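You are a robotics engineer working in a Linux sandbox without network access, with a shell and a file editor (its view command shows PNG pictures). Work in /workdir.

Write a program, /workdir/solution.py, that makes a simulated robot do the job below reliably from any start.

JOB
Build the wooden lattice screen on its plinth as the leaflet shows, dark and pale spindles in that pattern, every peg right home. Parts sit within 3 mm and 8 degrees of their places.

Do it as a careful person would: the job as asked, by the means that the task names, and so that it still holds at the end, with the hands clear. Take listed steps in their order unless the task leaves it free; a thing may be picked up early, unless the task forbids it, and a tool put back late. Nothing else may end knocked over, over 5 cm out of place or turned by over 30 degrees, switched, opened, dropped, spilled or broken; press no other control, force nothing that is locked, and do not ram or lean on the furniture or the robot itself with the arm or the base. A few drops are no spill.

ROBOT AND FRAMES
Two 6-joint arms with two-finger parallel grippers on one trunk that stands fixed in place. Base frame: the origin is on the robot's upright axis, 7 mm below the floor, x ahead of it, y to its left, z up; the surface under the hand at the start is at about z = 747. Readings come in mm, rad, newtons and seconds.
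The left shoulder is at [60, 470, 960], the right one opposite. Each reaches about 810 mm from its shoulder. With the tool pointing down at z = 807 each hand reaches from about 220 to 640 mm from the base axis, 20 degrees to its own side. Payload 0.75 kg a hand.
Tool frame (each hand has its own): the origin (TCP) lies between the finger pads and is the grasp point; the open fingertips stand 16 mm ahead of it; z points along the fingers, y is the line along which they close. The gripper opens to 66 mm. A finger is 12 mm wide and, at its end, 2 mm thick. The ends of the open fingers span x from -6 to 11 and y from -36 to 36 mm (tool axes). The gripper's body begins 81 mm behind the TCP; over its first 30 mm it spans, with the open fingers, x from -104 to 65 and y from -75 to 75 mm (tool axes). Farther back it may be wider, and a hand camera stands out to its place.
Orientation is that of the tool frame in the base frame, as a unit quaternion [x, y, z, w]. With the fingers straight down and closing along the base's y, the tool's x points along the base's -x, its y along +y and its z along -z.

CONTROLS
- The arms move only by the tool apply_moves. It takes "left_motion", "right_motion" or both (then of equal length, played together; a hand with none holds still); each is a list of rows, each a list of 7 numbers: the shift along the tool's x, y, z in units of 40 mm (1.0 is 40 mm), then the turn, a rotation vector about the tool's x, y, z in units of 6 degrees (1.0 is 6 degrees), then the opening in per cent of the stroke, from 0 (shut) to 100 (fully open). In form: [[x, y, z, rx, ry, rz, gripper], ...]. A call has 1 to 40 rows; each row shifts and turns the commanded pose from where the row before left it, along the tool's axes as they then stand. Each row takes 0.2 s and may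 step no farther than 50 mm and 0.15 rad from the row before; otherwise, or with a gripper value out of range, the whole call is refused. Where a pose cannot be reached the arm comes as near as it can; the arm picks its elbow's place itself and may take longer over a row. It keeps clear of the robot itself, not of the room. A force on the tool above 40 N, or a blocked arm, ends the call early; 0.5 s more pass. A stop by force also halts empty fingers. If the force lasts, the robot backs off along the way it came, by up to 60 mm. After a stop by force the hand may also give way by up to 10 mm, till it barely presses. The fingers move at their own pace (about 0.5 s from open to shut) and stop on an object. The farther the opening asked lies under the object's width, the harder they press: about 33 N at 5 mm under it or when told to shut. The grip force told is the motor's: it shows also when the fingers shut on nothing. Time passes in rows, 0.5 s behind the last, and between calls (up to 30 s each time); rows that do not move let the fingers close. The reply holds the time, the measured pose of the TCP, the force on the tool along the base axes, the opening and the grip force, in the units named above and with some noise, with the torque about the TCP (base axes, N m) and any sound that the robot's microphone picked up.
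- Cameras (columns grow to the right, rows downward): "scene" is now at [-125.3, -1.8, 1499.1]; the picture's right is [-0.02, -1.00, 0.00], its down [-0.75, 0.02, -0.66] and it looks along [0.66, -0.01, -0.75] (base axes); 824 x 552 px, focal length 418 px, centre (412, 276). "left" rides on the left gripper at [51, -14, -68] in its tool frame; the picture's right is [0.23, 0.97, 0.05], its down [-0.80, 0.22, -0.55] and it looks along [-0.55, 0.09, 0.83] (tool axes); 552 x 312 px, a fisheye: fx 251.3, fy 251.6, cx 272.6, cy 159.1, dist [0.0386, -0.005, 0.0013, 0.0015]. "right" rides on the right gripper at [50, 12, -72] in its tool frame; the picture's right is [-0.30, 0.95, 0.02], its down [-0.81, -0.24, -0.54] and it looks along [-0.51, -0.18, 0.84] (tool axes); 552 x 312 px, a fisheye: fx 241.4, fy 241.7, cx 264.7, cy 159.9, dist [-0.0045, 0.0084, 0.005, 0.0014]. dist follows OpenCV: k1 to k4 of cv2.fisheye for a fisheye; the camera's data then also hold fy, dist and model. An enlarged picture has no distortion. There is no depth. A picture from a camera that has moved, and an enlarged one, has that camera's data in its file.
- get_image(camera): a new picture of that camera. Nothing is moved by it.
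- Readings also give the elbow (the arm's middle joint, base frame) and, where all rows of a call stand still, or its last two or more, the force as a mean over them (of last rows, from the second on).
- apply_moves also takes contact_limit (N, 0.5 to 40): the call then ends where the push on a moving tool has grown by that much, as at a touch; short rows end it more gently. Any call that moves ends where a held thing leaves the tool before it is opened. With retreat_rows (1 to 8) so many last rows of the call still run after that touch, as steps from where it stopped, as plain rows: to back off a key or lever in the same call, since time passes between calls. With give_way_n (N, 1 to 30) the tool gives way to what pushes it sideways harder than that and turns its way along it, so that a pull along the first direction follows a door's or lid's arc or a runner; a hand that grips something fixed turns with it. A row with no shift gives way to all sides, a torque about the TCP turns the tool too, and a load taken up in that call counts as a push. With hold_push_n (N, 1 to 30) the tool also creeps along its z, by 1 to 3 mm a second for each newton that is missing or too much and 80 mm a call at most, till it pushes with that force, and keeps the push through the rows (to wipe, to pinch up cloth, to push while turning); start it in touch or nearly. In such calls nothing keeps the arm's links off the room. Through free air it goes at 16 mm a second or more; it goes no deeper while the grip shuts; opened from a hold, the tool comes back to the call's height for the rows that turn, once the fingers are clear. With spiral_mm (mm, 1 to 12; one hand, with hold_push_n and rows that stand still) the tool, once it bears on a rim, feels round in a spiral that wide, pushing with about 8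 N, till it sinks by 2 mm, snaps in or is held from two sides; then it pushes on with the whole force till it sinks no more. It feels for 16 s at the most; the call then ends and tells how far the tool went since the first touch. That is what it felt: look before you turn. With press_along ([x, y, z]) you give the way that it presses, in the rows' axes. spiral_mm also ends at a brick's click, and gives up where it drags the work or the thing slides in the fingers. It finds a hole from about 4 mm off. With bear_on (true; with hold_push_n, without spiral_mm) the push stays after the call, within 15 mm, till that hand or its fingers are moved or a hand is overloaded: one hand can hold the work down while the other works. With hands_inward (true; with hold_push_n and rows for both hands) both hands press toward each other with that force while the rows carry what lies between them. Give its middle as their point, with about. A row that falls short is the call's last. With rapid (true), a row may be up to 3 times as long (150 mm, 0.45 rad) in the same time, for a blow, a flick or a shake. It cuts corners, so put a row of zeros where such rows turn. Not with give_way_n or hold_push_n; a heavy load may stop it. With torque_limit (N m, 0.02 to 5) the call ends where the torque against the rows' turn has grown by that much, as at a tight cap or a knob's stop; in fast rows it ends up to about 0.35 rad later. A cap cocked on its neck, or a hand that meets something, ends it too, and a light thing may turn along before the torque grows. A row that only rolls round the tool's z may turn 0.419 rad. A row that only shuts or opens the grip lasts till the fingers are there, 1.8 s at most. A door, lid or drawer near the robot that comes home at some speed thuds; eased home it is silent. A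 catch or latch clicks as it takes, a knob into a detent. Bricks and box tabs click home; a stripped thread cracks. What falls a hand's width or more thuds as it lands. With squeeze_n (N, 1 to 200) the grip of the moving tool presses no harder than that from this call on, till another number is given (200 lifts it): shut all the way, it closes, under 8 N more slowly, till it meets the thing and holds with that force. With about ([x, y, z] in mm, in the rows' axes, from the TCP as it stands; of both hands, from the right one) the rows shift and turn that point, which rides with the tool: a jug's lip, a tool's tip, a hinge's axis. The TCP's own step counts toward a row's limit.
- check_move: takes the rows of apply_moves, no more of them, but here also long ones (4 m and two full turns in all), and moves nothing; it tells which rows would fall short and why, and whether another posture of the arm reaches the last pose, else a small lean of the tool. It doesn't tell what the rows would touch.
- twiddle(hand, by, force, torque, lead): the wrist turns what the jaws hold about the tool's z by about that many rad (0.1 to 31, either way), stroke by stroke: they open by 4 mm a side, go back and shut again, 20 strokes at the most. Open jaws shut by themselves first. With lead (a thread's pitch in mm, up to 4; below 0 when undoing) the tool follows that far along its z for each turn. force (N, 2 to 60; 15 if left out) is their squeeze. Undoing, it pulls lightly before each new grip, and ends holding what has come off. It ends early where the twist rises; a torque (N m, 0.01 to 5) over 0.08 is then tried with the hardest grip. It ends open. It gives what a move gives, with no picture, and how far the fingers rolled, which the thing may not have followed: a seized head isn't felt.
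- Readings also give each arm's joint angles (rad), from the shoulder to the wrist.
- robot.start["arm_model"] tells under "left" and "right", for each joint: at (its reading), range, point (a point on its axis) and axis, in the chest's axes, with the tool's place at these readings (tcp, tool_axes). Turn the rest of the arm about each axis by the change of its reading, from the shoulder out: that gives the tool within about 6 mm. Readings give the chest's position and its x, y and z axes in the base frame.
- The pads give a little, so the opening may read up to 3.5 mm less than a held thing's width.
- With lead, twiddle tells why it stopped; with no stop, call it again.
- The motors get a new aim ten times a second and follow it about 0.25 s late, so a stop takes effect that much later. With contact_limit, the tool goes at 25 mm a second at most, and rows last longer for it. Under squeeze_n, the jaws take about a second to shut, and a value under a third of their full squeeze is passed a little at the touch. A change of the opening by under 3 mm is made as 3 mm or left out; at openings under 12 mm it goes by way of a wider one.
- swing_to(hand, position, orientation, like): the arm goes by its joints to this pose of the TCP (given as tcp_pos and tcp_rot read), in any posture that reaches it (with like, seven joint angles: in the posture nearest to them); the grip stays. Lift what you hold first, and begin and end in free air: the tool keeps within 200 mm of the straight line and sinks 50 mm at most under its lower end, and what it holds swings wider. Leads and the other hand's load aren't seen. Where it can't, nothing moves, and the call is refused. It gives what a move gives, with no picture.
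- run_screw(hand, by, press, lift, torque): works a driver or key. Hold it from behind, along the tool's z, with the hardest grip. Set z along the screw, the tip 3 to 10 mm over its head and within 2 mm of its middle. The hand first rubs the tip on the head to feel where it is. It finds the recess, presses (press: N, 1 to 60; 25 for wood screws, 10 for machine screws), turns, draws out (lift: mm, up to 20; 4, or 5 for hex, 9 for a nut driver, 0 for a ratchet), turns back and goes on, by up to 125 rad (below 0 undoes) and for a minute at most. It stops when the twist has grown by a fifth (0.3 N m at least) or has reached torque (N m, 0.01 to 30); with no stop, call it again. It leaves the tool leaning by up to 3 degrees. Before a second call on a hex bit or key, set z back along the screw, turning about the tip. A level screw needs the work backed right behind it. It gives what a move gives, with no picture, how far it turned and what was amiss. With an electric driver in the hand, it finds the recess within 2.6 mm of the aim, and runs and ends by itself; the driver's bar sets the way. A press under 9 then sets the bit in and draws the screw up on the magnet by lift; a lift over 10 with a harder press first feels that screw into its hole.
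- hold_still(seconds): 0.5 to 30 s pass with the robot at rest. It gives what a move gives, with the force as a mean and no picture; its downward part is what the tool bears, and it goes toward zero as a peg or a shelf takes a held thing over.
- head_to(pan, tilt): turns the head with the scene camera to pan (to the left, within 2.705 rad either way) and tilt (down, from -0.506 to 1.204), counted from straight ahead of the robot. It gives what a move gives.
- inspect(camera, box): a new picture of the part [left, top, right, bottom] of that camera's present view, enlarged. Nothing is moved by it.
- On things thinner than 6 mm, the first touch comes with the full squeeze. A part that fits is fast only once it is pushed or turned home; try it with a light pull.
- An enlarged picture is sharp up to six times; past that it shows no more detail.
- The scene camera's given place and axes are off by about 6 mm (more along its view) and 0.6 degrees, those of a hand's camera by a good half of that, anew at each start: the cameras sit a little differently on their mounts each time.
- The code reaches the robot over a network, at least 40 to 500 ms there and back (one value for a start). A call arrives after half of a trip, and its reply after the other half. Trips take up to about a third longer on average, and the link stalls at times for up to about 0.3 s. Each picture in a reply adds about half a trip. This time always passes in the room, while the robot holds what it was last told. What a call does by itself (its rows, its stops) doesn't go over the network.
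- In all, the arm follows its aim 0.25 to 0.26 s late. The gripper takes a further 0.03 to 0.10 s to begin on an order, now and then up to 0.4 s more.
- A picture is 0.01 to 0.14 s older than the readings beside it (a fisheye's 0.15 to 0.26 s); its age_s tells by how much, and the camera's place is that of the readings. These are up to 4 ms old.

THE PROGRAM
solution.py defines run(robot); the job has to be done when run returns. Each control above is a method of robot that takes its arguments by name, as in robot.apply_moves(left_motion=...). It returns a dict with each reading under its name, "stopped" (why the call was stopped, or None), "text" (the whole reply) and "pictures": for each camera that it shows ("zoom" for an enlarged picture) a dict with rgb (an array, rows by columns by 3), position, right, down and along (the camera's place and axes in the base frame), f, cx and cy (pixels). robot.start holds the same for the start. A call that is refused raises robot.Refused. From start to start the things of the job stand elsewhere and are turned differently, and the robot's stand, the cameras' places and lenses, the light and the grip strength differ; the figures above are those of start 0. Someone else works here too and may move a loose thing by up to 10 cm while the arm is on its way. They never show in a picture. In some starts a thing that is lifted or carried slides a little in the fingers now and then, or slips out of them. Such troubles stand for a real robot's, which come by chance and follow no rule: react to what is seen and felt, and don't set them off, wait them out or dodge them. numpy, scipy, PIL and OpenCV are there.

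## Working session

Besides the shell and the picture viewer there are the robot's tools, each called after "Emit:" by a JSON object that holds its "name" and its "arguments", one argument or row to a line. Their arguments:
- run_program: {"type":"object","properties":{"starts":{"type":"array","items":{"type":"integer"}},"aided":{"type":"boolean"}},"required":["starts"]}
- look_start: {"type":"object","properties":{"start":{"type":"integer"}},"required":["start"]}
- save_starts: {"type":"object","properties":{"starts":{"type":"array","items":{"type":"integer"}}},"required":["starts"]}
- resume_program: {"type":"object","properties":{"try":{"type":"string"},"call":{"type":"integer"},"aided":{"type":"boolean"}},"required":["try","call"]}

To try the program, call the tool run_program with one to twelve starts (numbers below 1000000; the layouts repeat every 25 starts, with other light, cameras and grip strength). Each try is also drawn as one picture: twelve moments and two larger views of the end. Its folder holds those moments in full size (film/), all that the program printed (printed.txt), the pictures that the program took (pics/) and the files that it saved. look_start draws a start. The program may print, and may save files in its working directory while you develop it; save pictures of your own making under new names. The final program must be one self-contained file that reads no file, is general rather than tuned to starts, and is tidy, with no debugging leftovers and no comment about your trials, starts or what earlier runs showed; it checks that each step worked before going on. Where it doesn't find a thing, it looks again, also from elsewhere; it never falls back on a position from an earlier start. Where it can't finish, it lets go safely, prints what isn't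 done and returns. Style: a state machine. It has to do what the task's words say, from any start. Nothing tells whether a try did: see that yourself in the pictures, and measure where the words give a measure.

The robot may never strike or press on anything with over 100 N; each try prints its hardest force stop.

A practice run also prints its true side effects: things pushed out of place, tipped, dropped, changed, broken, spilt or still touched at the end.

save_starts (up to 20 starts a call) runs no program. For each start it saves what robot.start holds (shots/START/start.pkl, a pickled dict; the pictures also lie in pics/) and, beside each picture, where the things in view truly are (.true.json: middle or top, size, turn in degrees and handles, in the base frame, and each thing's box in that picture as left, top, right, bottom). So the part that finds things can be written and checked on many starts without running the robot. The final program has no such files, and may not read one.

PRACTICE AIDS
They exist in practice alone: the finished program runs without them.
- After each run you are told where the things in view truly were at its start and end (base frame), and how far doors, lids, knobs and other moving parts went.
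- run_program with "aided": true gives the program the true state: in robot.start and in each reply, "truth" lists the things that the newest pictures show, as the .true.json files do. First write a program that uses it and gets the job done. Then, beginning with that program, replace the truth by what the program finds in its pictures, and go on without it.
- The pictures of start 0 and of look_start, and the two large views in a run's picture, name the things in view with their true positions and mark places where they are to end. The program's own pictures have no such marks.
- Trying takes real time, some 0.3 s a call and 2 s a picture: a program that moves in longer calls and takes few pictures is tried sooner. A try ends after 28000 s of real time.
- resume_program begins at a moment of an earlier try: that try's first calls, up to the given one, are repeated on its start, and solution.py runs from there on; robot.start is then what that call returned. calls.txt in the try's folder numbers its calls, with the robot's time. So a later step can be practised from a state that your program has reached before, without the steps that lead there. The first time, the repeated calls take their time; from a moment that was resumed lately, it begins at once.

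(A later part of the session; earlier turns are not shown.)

```bash
cd /workdir && ls . src exp tools && wc -l src/* exp/* tools/*
```

```text
.:
exp
pics
runs
shots
solution.py
src
start0
tmp
tools

exp:
base.py
cam.py
dev.py
e1.py
e_cal.py
mat.py

src:
00_geometry.py
10_camera.py
20_arm.py
30_mat.py

tools:
a1.py
a2.py
a3.py
a4.py
a5.py
a6.py
a7.py
a8.py
build.py
ls_starts.py
plot.py
  108 src/00_geometry.py
   64 src/10_camera.py
  228 src/20_arm.py
  190 src/30_mat.py
   69 exp/base.py
   28 exp/cam.py
   39 exp/dev.py
    5 exp/e1.py
   32 exp/e_cal.py
   58 exp/mat.py
   17 tools/a1.py
   12 tools/a2.py
   27 tools/a3.py
   26 tools/a4.py
   19 tools/a5.py
   47 tools/a6.py
   23 tools/a7.py
   15 tools/a8.py
   13 tools/build.py
   15 tools/ls_starts.py
   24 tools/plot.py
 1059 total
```

```bash
cd /workdir && cat src/00_geometry.py src/10_camera.py src/20_arm.py
```

```text
"""Builds the wooden lattice screen on its plinth, as its leaflet shows.

Lengths are in mm, angles in rad unless said otherwise; poses are 4 x 4 frames in the base frame.
"""
import itertools

import cv2
import numpy as np

cv2.setNumThreads(1)

UP = np.array([0.0, 0.0, 1.0])


class Setback(Exception):
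    """A step did not work; it may be tried again."""


# ---------------------------------------------------------------- geometry

def unit(v):
    v = np.asarray(v, float)
    return v / (np.linalg.norm(v, axis=-1, keepdims=True) + 1e-12)


def norm(v):
    return np.linalg.norm(v, axis=-1)


def turn(vector):
    """The rotation matrix of a rotation vector."""
    return cv2.Rodrigues(np.array(vector, float))[0]


def turn_of(matrix):
    """The rotation vector of a rotation matrix."""
    skew = 0.5 * np.array([matrix[2, 1] - matrix[1, 2], matrix[0, 2] - matrix[2, 0], matrix[1, 0] - matrix[0, 1]])
    if np.trace(matrix) > 2.9999:
        return skew
    return cv2.Rodrigues(np.ascontiguousarray(matrix))[0].ravel()


def about_y(angle):
    c, s = np.cos(angle), np.sin(angle)
    return np.array([[c, 0, s], [0, 1, 0], [-s, 0, c]])


def about_z(angle):
    c, s = np.cos(angle), np.sin(angle)
    return np.array([[c, -s, 0], [s, c, 0], [0, 0, 1]])


def wrap(angle):
    return (angle + np.pi) % (2 * np.pi) - np.pi


def heading(v):
    return np.arctan2(v[1], v[0])


def frame(rotation=None, position=(0, 0, 0)):
    pose = np.eye(4)
    if rotation is not None:
        pose[:3, :3] = rotation
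    pose[:3, 3] = position
    return pose


def inverse(pose):
    return frame(pose[:3, :3].T, -pose[:3, :3].T @ pose[:3, 3])


def carry(pose, points):
    """Points given in a frame, in that frame's parent."""
    return np.asarray(points) @ pose[:3, :3].T + pose[:3, 3]


def local(pose, points):
    """Points given in a frame's parent, in that frame."""
    return (np.asarray(points) - pose[:3, 3]) @ pose[:3, :3]


def shifted(pose, shift):
    return frame(pose[:3, :3], pose[:3, 3] + shift)


def nudged(pose, step):
    """The pose shifted by step[:3] and turned about its own origin by step[3:6], in the parent's axes."""
    return frame(turn(step[3:6]) @ pose[:3, :3], pose[:3, 3] + step[:3])


def step_between(start, end):
    return np.r_[end[:3, 3] - start[:3, 3], turn_of(end[:3, :3] @ start[:3, :3].T)]


def quaternion(matrix):
    vector = turn_of(matrix)
    half = norm(vector) / 2
    return [*map(float, unit(vector) * np.sin(half)), float(np.cos(half))]


def jacobian(function, x, eps=1e-3):
    value = function(x)
    return value, np.array([(function(x + eps * e) - value) / eps for e in np.eye(len(x))]).T


def blur(image, sigma):
    return cv2.GaussianBlur(image, (0, 0), sigma)
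# ---------------------------------------------------------------- cameras

def camera_pose(picture):
    u, _, v = np.linalg.svd(np.array([picture["right"], picture["down"], picture["along"]]).T)
    return frame(u @ v, picture["position"])


class View:
    """A pinhole picture, and the pose of the camera that took it."""

    def __init__(self, picture, owner):
        self.rgb = np.ascontiguousarray(picture["rgb"])
        self.f = float(picture["f"])
        self.centre = np.array([picture["cx"], picture["cy"]]) - 0.5
        self.size = np.array(self.rgb.shape[1::-1])
        self.owner = owner
        self.read_pose = camera_pose(picture)
        self.opening = getattr(owner, "opening", None)
        self.pose = owner.true_camera(self.read_pose)

    @property
    def eye(self):
        return self.pose[:3, 3]

    def project(self, points):
        seen = local(self.pose, points)
        return self.centre + self.f * seen[..., :2] / np.maximum(seen[..., 2:], 1.0)

    def rays(self, pixels):
        flat = (np.asarray(pixels, float) - self.centre) / self.f
        return unit(np.concatenate([flat, np.ones_like(flat[..., :1])], -1)) @ self.pose[:3, :3].T

    def on_level(self, pixels, z):
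        rays = self.rays(pixels)
        return self.eye + rays * (z - self.eye[2]) / rays[..., 2:]

    def inside(self, pixels, margin=2):
        return ((pixels > margin) & (pixels < self.size - 1 - margin)).all(-1)


class Head:
    """The scene camera."""

    def __init__(self, robot):
        self.robot = robot
        self.error = np.zeros(6)
        self.whole = None

    def true_camera(self, read_pose):
        return nudged(read_pose, self.error)

    def overview(self, pan=0.0, tilt=0.82):
        self.robot.head_to(pan=pan, tilt=tilt)
        self.robot.hold_still(seconds=0.5)
        self.whole = View(self.robot.get_image(camera="scene")["pictures"]["scene"], self)
        return self.whole

    def look(self, point, radius):
        """An enlarged view of what lies within radius of a point."""
        middle = self.whole.project(point)
        half = max(radius * self.whole.f / local(self.whole.pose, point)[2], self.whole.size[1] / 12)
        middle = np.clip(middle, half, self.whole.size - half)
        box = [int(round(v)) for v in (*(middle - half), *(middle + half))]
        return View(self.robot.inspect(camera="scene", box=box)["pictures"]["zoom"], self)
# ---------------------------------------------------------------- arms

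UPPER_ARM = np.array([59.55, 0.0, 300.0])
FOREARM = 300.0
HAND = 200.0
STROKE = 66.0
JOINT_LOW = np.array([-3.0, -1.75, 0.42, -2.9, -1.72, -2.9])
JOINT_HIGH = np.array([3.0, 1.17, 2.85, 2.9, 2.08, 2.9])
JOINT_JERK = np.array([1.6, 2.5, 2.2, 2.5, 2.5, 4.0]) * 1e-3


class Arm:
    """One arm with its gripper and camera. Its angles and poses are true ones: readings plus offsets."""

    def __init__(self, robot, side):
        self.robot = robot
        self.side = side
        self.sign = -1.0 if side == "left" else 1.0
        self.shoulder = np.array([60.0, -470.0 * self.sign, 960.0])
        self.offsets = np.zeros(6)
        self.mount_error = np.zeros(6)
        self.lens = robot.start["pictures"][side]
        self.read(robot.start)
        self.read_mount = inverse(self.tool_at(self.read_joints)) @ camera_pose(self.lens)
        self.aim = self.read_joints.copy()
        self.bias = np.zeros(6)
        self.grip = STROKE

    # kinematics

    def links(self, q):
        """The elbow, the wrist, the six joint axes and the tool's pose."""
        waist = about_z(self.sign * q[0])
        upper = waist @ about_y(q[1])
        fore = upper @ about_y(q[2])
        rolled = fore @ about_z(self.sign * q[3])
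        tool = rolled @ about_y(q[4]) @ about_z(self.sign * q[5])
        elbow = self.shoulder + upper @ UPPER_ARM
        wrist = elbow + FOREARM * fore[:, 2]
        axes = np.array([self.sign * UP, waist[:, 1], waist[:, 1], self.sign * fore[:, 2], rolled[:, 1],
                         self.sign * tool[:, 2]])
        return elbow, wrist, axes, frame(tool, wrist + HAND * tool[:, 2])

    def tool_at(self, q):
        return self.links(q)[3]

    def motion_per_joint(self, q, point):
        """How a point that rides with the tool shifts and turns with each joint."""
        elbow, wrist, axes, _ = self.links(q)
        pivots = np.array([self.shoulder, self.shoulder, elbow, wrist, wrist, wrist])
        return np.vstack([np.cross(axes, point - pivots).T, axes.T])

    def postures(self, pose):
        """The joint angles that give a tool pose, with the wrist either way round."""
        wrist = pose[:3, 3] - HAND * pose[:3, 2] - self.shoulder
        upper, kink = np.hypot(UPPER_ARM[0], UPPER_ARM[2]), np.arctan2(UPPER_ARM[0], UPPER_ARM[2])
        cosine = (wrist @ wrist - upper ** 2 - FOREARM ** 2) / (2 * upper * FOREARM)
        bend = np.arccos(min(max(cosine, -1.0), 1.0))
        lean = (np.arctan2(np.hypot(wrist[0], wrist[1]), wrist[2])
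                - np.arctan2(FOREARM * np.sin(bend), upper + FOREARM * np.cos(bend)))
        rest = (about_z(heading(wrist)) @ about_y(lean + bend)).T @ pose[:3, :3]
        q = np.array([self.sign * heading(wrist), lean - kink, bend + kink, self.sign * heading(rest[:, 2]),
                      np.arctan2(np.hypot(rest[0, 2], rest[1, 2]), rest[2, 2]),
                      self.sign * np.arctan2(rest[2, 1], -rest[2, 0])])
        return q, np.array([*q[:3], wrap(q[3] + np.pi), -q[4], wrap(q[5] + np.pi)])

    def nearest_posture(self, pose, near):
        return min(self.postures(pose), key=lambda q: np.abs(q - near).sum())

    def reach(self, pose, near=(0, 0, 0, 0, 3, 0)):
        """The joint angles within their ranges that give a tool pose, or None."""
        usable = [q for q in self.postures(pose) if (q > JOINT_LOW).all() and (q < JOINT_HIGH).all()]
        return min(usable, key=lambda q: np.abs(q - near).sum(), default=None)

    # readings

    def read(self, reply):
        x, y, z, w = unit(reply[self.side + "_tcp_rot"])
        pose = frame(turn(unit([x, y, z]) * 2 * np.arctan2(norm([x, y, z]), w)), reply[self.side + "_tcp_pos"])
        self.read_joints = self.nearest_posture(pose, np.delete(reply[self.side + "_joint angles"], 2))
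        self.opening = float(reply[self.side + "_opening"])
        self.force = np.array(reply.get(self.side + "_mean force", reply[self.side + "_ft_force"]))
        self.stopped = reply["stopped"]
        self.report = reply["text"]

    @property
    def joints(self):
        return self.read_joints + self.offsets

    @property
    def pose(self):
        return self.tool_at(self.joints)

    @property
    def mount(self):
        return nudged(self.read_mount, self.mount_error)

    def joints_behind(self, read_camera):
        """The joint readings that belong to a camera pose as read."""
        return self.nearest_posture(read_camera @ inverse(self.read_mount), self.read_joints)

    def true_camera(self, read_camera):
        return self.tool_at(self.joints_behind(read_camera) + self.offsets) @ self.mount

    def look(self, point=None, radius=None):
        """An enlarged view of what lies within radius of a point, or else the widest one."""
        size = np.array(self.lens["rgb"].shape[1::-1])
        middle, half = np.array([self.lens["cx"], 0.0]), 0.44 * size[1]
        if point is not None:
            seen = local(self.pose @ self.mount, point)
            angle = np.arctan2(norm(seen[:2]), seen[2])
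            middle = np.array([self.lens["cx"], self.lens["cy"]]) + self.lens["f"] * angle * unit(seen[:2])
            half = np.clip(self.lens["f"] * np.arctan(radius / norm(seen)), size[0] / 12, half)
        middle = np.clip(middle, half, size - half)
        box = [int(round(v)) for v in (*(middle - half), *(middle + half))]
        view = View(self.robot.inspect(camera=self.side, box=box)["pictures"]["zoom"], self)
        view.read_joints = self.joints_behind(view.read_pose)
        return view

    # motion

    def lag(self, q, way):
        """How far the joints come to rest from their aim after moving this way: sag and friction."""
        elbow, wrist, axes, tool = self.links(q)
        out = np.cross(axes[1], UP)
        load = out @ (8.2 * elbow + 8.1 * wrist + 3.1 * tool[:3, 3] - 19.4 * self.shoulder) / 1000
        sag = np.array([0, 2.1 * load + 0.7, 6 + 1.4 * load, 0, -1, 0])
        friction = np.array([1.5, 1.47 * load + 3.7, 5.4, 2.4, 3.5, 4.0])
        return (sag - way * friction) * 1e-3

    def swing(self, q):
        """Goes by the joints, through free air."""
        aim = q - self.offsets - self.lag(q, np.tanh((q - self.joints) / 0.004))
        pose = self.tool_at(aim)
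        try:
            reply = self.robot.swing_to(hand=self.side, position=pose[:3, 3].tolist(),
                                        orientation=quaternion(pose[:3, :3]), like=np.insert(aim, 2, 0).tolist())
        except self.robot.Refused:
            return self.follow([q])
        self.aim, self.bias = aim, np.zeros(6)
        self.read(reply)

    def rows_to(self, aims):
        rows, before = [], self.aim
        for aim in aims:
            change = aim - before
            count = int(max(np.abs(change[:3]).sum() / 0.07, np.abs(change).sum() / 0.145)) + 1
            poses = [self.tool_at(before + change * k / count) for k in range(count + 1)]
            for start, end in zip(poses, poses[1:]):
                step = inverse(start) @ end
                rows.append([*map(float, step[:3, 3] / 40), *map(float, np.degrees(turn_of(step[:3, :3])) / 6),
                             float(100 * self.grip / STROKE)])
            before = aim
        return rows

    def play(self, aims, **options):
        rows = self.rows_to(aims)
        self.aim = aims[-1]
        for first in range(0, len(rows), 40):
            self.read(self.robot.apply_moves(**{self.side + "_motion": rows[first:first + 40]}, **options))
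            if self.stopped:
                self.aim, self.bias = self.read_joints - self.lag(self.joints, 0), np.zeros(6)
                break

    def follow(self, path, **options):
        """Passes through joint postures, aiming past each by what the joints will lag."""
        aims, before = [], self.joints
        for q in path:
            way = np.tanh((q - before) / 0.001)
            if not aims and len(path) > 1:
                aims.append(before - self.offsets - self.lag(before, 0.8 * way) - self.bias)
            aims.append(q - self.offsets - self.lag(q, way) - self.bias)
            before = q
        self.play(aims, **options)
        if not self.stopped:
            self.bias += 0.6 * np.abs(way) * np.clip(self.joints - before, -0.008, 0.008)

    def line(self, start, goal, step, near):
        """Joint postures along the straight line between two poses, or None where it leaves the reach."""
        change = step_between(start, goal)
        count = int(max(norm(change[:3]) / step, norm(change[3:]) / (0.005 * step))) + 1
        path = []
        for k in range(1, count + 1):
            q = self.reach(nudged(start, change * k / count), near)
            if q is None or np.abs(q - near).max() > 0.03 * step + 0.1:
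                return None
            path.append(q)
            near = q
        return path

    def glide(self, goal, step=12.0):
        """Moves the tool along a straight line, by so many mm a row."""
        path = self.line(self.pose, goal, step, self.joints)
        if path is None:
            raise Setback("a straight move leaves the arm's reach")
        self.follow(path)

    def settle(self, goal, point=(0, 0, 0), slack=(0.5, 0.5, 2.0, 0.015, 0.015, 0.015), tries=5):
        """Trims the pose of a point of the tool, with those joints whose jerk costs least. Returns the miss."""
        tip = frame(position=point)
        for attempt in range(tries + 1):
            now = self.pose @ tip
            miss = step_between(now, goal @ tip) / slack
            if norm(miss) < 1.4 or attempt == tries:
                return miss * slack
            effect = self.motion_per_joint(self.joints, now[:3, 3]) / np.array(slack)[:, None]
            best, best_cost = None, np.inf
            for used in itertools.product((0.0, 1.0), repeat=6):
                part = effect * used
                change = np.linalg.solve(part.T @ part + 100 * np.eye(6), part.T @ miss)
                cost = norm(part @ change - miss) ** 2 + ((part * JOINT_JERK) ** 2).sum()
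                if any(used) and cost < best_cost:
                    best, best_cost = change, cost
            self.follow([self.joints + best])

    def set_grip(self, opening, **options):
        self.grip = float(np.clip(opening, 0, STROKE))
        self.play([self.aim], **options)

    def leaning(self, position, lean, veer=0.0, roll=0.0):
        """A tool pose that points down and leans outward, in degrees: veer turns the lean, roll the tool."""
        lean, veer, roll = np.radians([lean, self.sign * veer, self.sign * roll])
        way = heading(np.asarray(position) - self.shoulder) + veer
        return frame(about_z(way) @ about_y(np.pi - lean) @ about_z(roll), position)

    @property
    def rest(self):
        return self.reach(self.leaning(self.shoulder + [190, 0, 150], 0))
```

```bash
cd /workdir && cat src/30_mat.py exp/dev.py exp/e_cal.py exp/e1.py tools/build.py
```

```text
# ---------------------------------------------------------------- the mat, and calibration on it

def log_colour(rgb):
    return np.log(np.asarray(rgb, np.float32) + 4)


def greenness(logs):
    return 1.3 * logs[..., 1] - logs[..., 0] - 0.3 * logs[..., 2]


def like_felt(logs, felt, slack=1.0):
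    """Where log colours are those of the mat's felt."""
    change = logs - felt
    tint = np.hypot((change[..., 1] - change[..., 0]) / 0.16, (change[..., 1] - change[..., 2]) / 0.25)
    return (tint < slack) & (np.abs(change[..., 1]) < 0.6 * slack)


def felt_colour(logs):
    """The log colour of the felt, from pixels of which a good share shows it."""
    logs = logs[(logs[:, 1] > np.log(40)) & (logs[:, 1] < np.log(235))]
    if len(logs) < 200:
        return None
    green = logs[:, 1] - logs[:, 0] + 0.3 * np.minimum(logs[:, 1] - logs[:, 2], 0.5)
    return np.median(logs[green >= np.percentile(green, 75)], 0)


class Chart:
    """A level grid of cells: rows run along a frame's x, columns along its y."""

    def __init__(self, pose, low, high, cell):
        self.pose, self.low, self.cell = pose, np.array(low, float), cell
        self.shape = tuple(int(v) for v in (np.array(high) - low) / cell)

    def points(self, cells, height=0.0):
        flat = self.low + np.asarray(cells) * self.cell
        return carry(self.pose, np.concatenate([flat, np.full_like(flat[..., :1], height)], -1))

    def cells(self, points):
        return (local(self.pose, points)[..., :2] - self.low) / self.cell

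    def draw(self, view, image, height=0.0):
        """A view's image as it falls on the grid at a height, and where it does."""
        coarse = np.meshgrid(*(np.arange(-4, n + 4, 4) + 1.5 for n in self.shape), indexing="ij")
        pixels = np.clip(view.project(self.points(np.stack(coarse, -1), height)), -2000, 3000).astype(np.float32)
        pixels = cv2.resize(pixels, None, fx=4, fy=4)[4:4 + self.shape[0], 4:4 + self.shape[1]]
        return cv2.remap(image, pixels, None, cv2.INTER_LINEAR), view.inside(pixels)


def find_mat(view, z):
    """The pose of the green mat: x away from the robot, y to the left."""
    chart = Chart(frame(position=(0, 0, z)), (100, -900), (1100, 900), 3.0)
    logs = blur(log_colour(chart.draw(view, view.rgb)[0]), 1)
    felt = felt_colour(logs[70:190, 210:390].reshape(-1, 3))
    if felt is None:
        return None
    mask = cv2.morphologyEx(like_felt(logs, felt).astype(np.uint8), cv2.MORPH_OPEN, np.ones((3, 3)))
    count, labels, stats, _ = cv2.connectedComponentsWithStats(cv2.dilate(mask, np.ones((13, 13))))
    if count < 2:
        return None
    cells = np.argwhere((labels == 1 + np.argmax(stats[1:, cv2.CC_STAT_AREA])) & (mask > 0))
    middle, size, angle = cv2.minAreaRect(cells.astype(np.float32))
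    if not (650 < max(size) * chart.cell < 1000 and 380 < min(size) * chart.cell < 650):
        return None
    return frame(about_z(np.radians((angle + 45) % 90 - 45)), chart.points(middle))


class Mat:
    """A map of the speckle of the felt, against which any camera's pose can be measured."""

    HALF = np.array([270, 430])
    PATCH = 32

    def __init__(self, pose, views):
        self.pose = pose
        self.chart = Chart(pose, -self.HALF - 60, self.HALF + 60, 1.0)
        layers = [self.speckle(view, self.chart) for view in views]
        seen = sum(mask for _, mask in layers)
        self.map = sum(speckle for speckle, _ in layers) / np.maximum(seen, 1)
        self.known = (seen > 0).astype(np.float32)

    @property
    def z(self):
        return self.pose[2, 3]

    @staticmethod
    def speckle(view, chart):
        rgb, seen = chart.draw(view, view.rgb)
        logs = log_colour(rgb)
        smooth = blur(logs, 1.5)
        felt = felt_colour(smooth[::3, ::3][seen[::3, ::3]])
        mask = seen & (like_felt(smooth, felt, 1.4) if felt is not None else False)
        mask = cv2.erode(mask.astype(np.uint8), np.ones((5, 5))).astype(np.float32)

        def mean(image, sigma):
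            return blur(image * mask, sigma) / (blur(mask, sigma) + 1e-4)

        grey = logs.mean(2)
        band = (mean(grey, 0.7) - mean(grey, 2.5)) * mask
        return band / np.sqrt(mean(band * band, 4) + 2e-5), mask

    def match(self, view, search):
        """Pixels of a view, and the points of the map that they show."""
        corners = view.rays(np.array([[0, 0], [0, 1], [1, 0], [1, 1]]) * view.size)
        reach = np.minimum((view.eye[2] - self.z) / np.maximum(-corners[:, 2:], 1e-3), 480)
        cells = self.chart.cells(view.eye + corners * reach)
        low = np.maximum(cells.min(0), 55).astype(int)
        high = np.minimum(cells.max(0), np.array(self.chart.shape) - 55).astype(int)
        size, pairs = self.PATCH, []
        if (high - low > size).all():
            speckle, mask = self.speckle(view, Chart(self.pose, self.chart.low + low, self.chart.low + high, 1.0))
            stride = int(np.clip(np.sqrt(mask.sum() / 70), 14, 32))
            for i, j in itertools.product(*(range(0, n - size, stride) for n in mask.shape)):
                felt = mask[i:i + size, j:j + size]
                if felt.mean() < 0.4:
                    continue
                a, b = low + (i, j) - search
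                area = self.map[a:a + size + 2 * search, b:b + size + 2 * search]
                score = cv2.matchTemplate(area, speckle[i:i + size, j:j + size], cv2.TM_CCORR) / felt.sum()
                _, best, _, (v, u) = cv2.minMaxLoc(score)
                if best < 0.35 or min(u, v) == 0 or max(u, v) == 2 * search:
                    continue
                middle = np.argwhere(felt * self.known[a + u:a + u + size, b + v:b + v + size]).mean(0)
                fine = [peak_offset(score[u - 1:u + 2, v]), peak_offset(score[u, v - 1:v + 2])]
                pairs.append([low + (i, j) + middle, middle + (a + u, b + v) + fine])
        points = self.chart.points(np.reshape(pairs, (-1, 2, 2)))
        return view.project(points[:, 0]), points[:, 1]

    def locate(self, view, searches, doubt):
        """Corrects a view's pose, which is in doubt by so many mm. Returns the matches that agree with it."""
        start, step = view.pose, np.zeros(6)
        spread = doubt * np.array([1, 1, 1, 0.003, 0.003, 0.003])
        for search in searches:
            pixels, points = self.match(view, search)
            if len(pixels) < 8:
                view.pose = start
                return None

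            def misses(x):
                view.pose = nudged(start, x * spread)
                return (view.project(points) - pixels).ravel() * 250 / view.f

            for scale in np.geomspace(search, 0.4, 7):
                miss, slope = jacobian(misses, step)
                weight = np.repeat(1 / (scale ** 2 + norm(miss.reshape(-1, 2)) ** 2), 2)
                step = step - np.linalg.solve(slope.T * weight @ slope + np.eye(6), slope.T @ (weight * miss) + step)
            good = norm(misses(step).reshape(-1, 2)) < 0.8
        if good.sum() < max(8, 0.6 * len(good)):
            view.pose = start
            return None
        return pixels[good], points[good]


def peak_offset(three):
    """Where the parabola through three samples peaks, from the middle one."""
    return 0.5 * (three[0] - three[2]) / np.minimum(three[0] - 2 * three[1] + three[2], -1e-9)


def calibrate(head, arms, mat, sightings):
    """Fits the errors of the head, the joints and the hand cameras to sightings of the mat. Returns its height."""
    arm_spread = [0.02, 0.012, 0.015, 0.06, 0.02, 0.06, 3.5, 3.5, 3.5, 0.005, 0.005, 0.002]
    spread = np.array([7, 7, 7, 0.012, 0.012, 0.012, 15] + 2 * arm_spread)
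    eye = head.whole.read_pose[:3, 3]

    def misses(x, view, pixels, points, wobble=0.0):
        x = x * spread
        own = x[7 + 12 * arms.index(view.owner):][:12]
        rays = (points - eye) @ turn(x[3:6]).T
        points = eye + x[:3] + rays * (mat.z + x[6] - eye[2] - x[2]) / rays[:, 2:]
        view.pose = view.owner.tool_at(view.read_joints + own[:6] + wobble) @ nudged(view.owner.read_mount, own[6:])
        return (view.project(points) - pixels).ravel() * 500 / view.f

    x = np.zeros(len(spread))
    for iteration in range(5):
        normal, pull = np.eye(len(x)), x.copy()
        for sighting in sightings:
            miss, slope = jacobian(lambda x: misses(x, *sighting), x)
            loose = jacobian(lambda w: misses(x, *sighting, 0.0007 * w), np.zeros(6))[1]
            both = np.c_[slope, miss]
            weighed = both - loose @ np.linalg.solve(loose.T @ loose + np.eye(6), loose.T @ both)
            trust = 1 / max(1.0, miss @ weighed[:, -1] / (30 + 0.5 * len(miss))) ** 2 if iteration > 1 else 1.0
            normal += trust * slope.T @ weighed[:, :-1]
            pull += trust * slope.T @ weighed[:, -1]
        x = x - np.linalg.solve(normal, pull)
    for sighting in sightings:
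        misses(x, *sighting)
    x = x * spread
    head.error = x[:6]
    for arm, own in zip(arms, x[7:].reshape(2, 12)):
        arm.offsets, arm.mount_error = own[:6], own[6:]
    return mat.z + x[6]
# ---- dev only
import os, pickle, time, traceback, sys
np.set_printoptions(precision=2, suppress=True, linewidth=220)
class Recorder:
    def __init__(s, robot):
        s._r = robot; s.start = robot.start; s.Refused = robot.Refused; s.n = 0; s.clock = 0; s.truth = robot.start.get('truth')
        s._f = open('rec.pkl', 'wb'); s._put('start', {}, robot.start)
    def _put(s, name, kw, r):
        if isinstance(r, dict):
            s.clock = r.get('clock', s.clock); s.truth = r.get('truth', s.truth)
            r = dict(r); r['pictures'] = {k: {a: b for a, b in v.items() if a != 'rgb'} for k, v in r.get('pictures', {}).items()}
        pickle.dump((s.n, name, kw, r), s._f); s._f.flush()
    def __getattr__(s, name):
        if name.startswith('_'): raise AttributeError(name)
        def call(**kw):
            s.n += 1
            try: r = getattr(s._r, name)(**kw)
            except s.Refused as e:
                s._put(name, kw, str(e)); log('REFUSED', name, str(e)[:200]); raise
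            s._put(name, kw, r)
            if r.get('stopped'): log('STOPPED', r['stopped'])
            for l in r['text'].split('\n'):
                if name not in ('inspect', 'get_image') and not l.startswith(('left_', 'right_', 'clock', 'chest', 'head pan', 'left joints allow', 'right joints allow')): log('TEXT', l)
            return r
        return call
REC = None
LOG = None
def log(*a):
    global LOG
    if LOG is None: LOG = open('out.txt', 'w') if REC is not None and isinstance(REC, Recorder) else sys.stdout
    print('[%d %.0fs]' % (REC.n, REC.clock) if REC else '', *a, file=LOG, flush=True)
def dev_wrap(fn):
    def run(robot):
        global REC
        REC = Recorder(robot); t0 = time.time()
        try: fn(REC)
        except Exception: log(traceback.format_exc()); print('EXC', traceback.format_exc()[-300:])
        log('real %.0f s, cpu %.0f s' % (time.time() - t0, time.process_time()))
    return run
# (along, across, height, lean, veer, roll)
SURVEY = [(-150, 330, 245, -15, 0, 0), (-20, 300, 245, 10, 60, 110), (-170, 200, 245, 0, 0, -70), (-60, 100, 120, 10, 0, 50),
          (-170, 60, 90, 5, 0, -40), (-60, 30, 110, 25, 0, 140), (-160, 20, 150, 30, 30, 20), (-130, 90, 110, -15, -40, -40)]
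def setup(robot):
    head=Head(robot); arms=[Arm(robot,'left'),Arm(robot,'right')]
    for a in arms:
        a.swing(a.reach(a.leaning([*a.pose[:2,3],1110],10)) if a.reach(a.leaning([*a.pose[:2,3],1110],10)) is not None else a.rest); a.swing(a.rest)
    pose=find_mat(head.overview(),750.)
    mosaic=[head.look(carry(pose,[u,v,0]),130) for v in (300,0,-300) for u in (-130,110)]
    mat=Mat(pose,mosaic); S=[]
    for a in arms:
        for u,v,h,lean,veer,roll in SURVEY:
            p=carry(pose,[u,-a.sign*v,h])
            for k in range(12):
                q=a.reach(a.leaning(p,lean,veer,roll))
                if q is not None: break
                lean+=3; veer*=.9; p=p+10*unit((a.shoulder-p)*[1,1,0])
            if q is None: log('no reach'); continue
            a.swing(q); a.read(robot.hold_still(seconds=0.5)); view=a.look(); m=mat.locate(view,(45,6,3),30)
            log(a.side,k,q,None if m is None else len(m[0]))
            if m is not None: S.append((view,*m))
        a.swing(a.reach(a.leaning(carry(pose,[-150,-a.sign*200,300]),15))); a.swing(a.rest)
    z=calibrate(head,arms,mat,S)
    for v in mosaic+[head.whole]: v.pose=head.true_camera(v.read_pose)
    mat=Mat(find_mat(head.whole,z),mosaic)
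    log('z',z,'head',head.error[:3],head.error[3:]*57.3)
    for a in arms: log(a.offsets*57.3,a.mount_error[:3],a.mount_error[3:]*57.3)
    D=[]
    for v,_,_ in S:
        p0=v.pose; m=mat.locate(v,(3,3),30); D.append(step_between(p0,v.pose)*[1,1,1,57.3,57.3,57.3])
    log('resid',np.sqrt((np.array(D)**2).mean(0)),np.median(np.abs(D),0))
    return head,arms,mat
def run(robot):
    head,arms,mat=setup(robot)
    head.look(carry(mat.pose,[170,20,130]),210)
    head.whole2=robot.get_image(camera='scene')
    log('true z',[t['foot_top_z'] for t in robot.truth if 'plinth' in t['name']])
import sys,glob,re
# build.py final | build.py dev [exp.py]
mode=sys.argv[1]
parts=[open(f).read().strip('\n') for f in sorted(glob.glob('/workdir/src/*.py'))]
s='\n\n\n'.join(parts)+'\n'
if mode=='final':
    s=''.join(l for l in s.splitlines(True) if not l.lstrip().startswith('log(') and '# DEV' not in l)
else:
    s+='\n\n'+open('/workdir/exp/dev.py').read()
    for f in sys.argv[2:]: s+='\n\n'+open(f).read()
    s+='\nrun = dev_wrap(run)\n'
compile(s,'solution.py','exec')
open('/workdir/solution.py','w').write(s)
```

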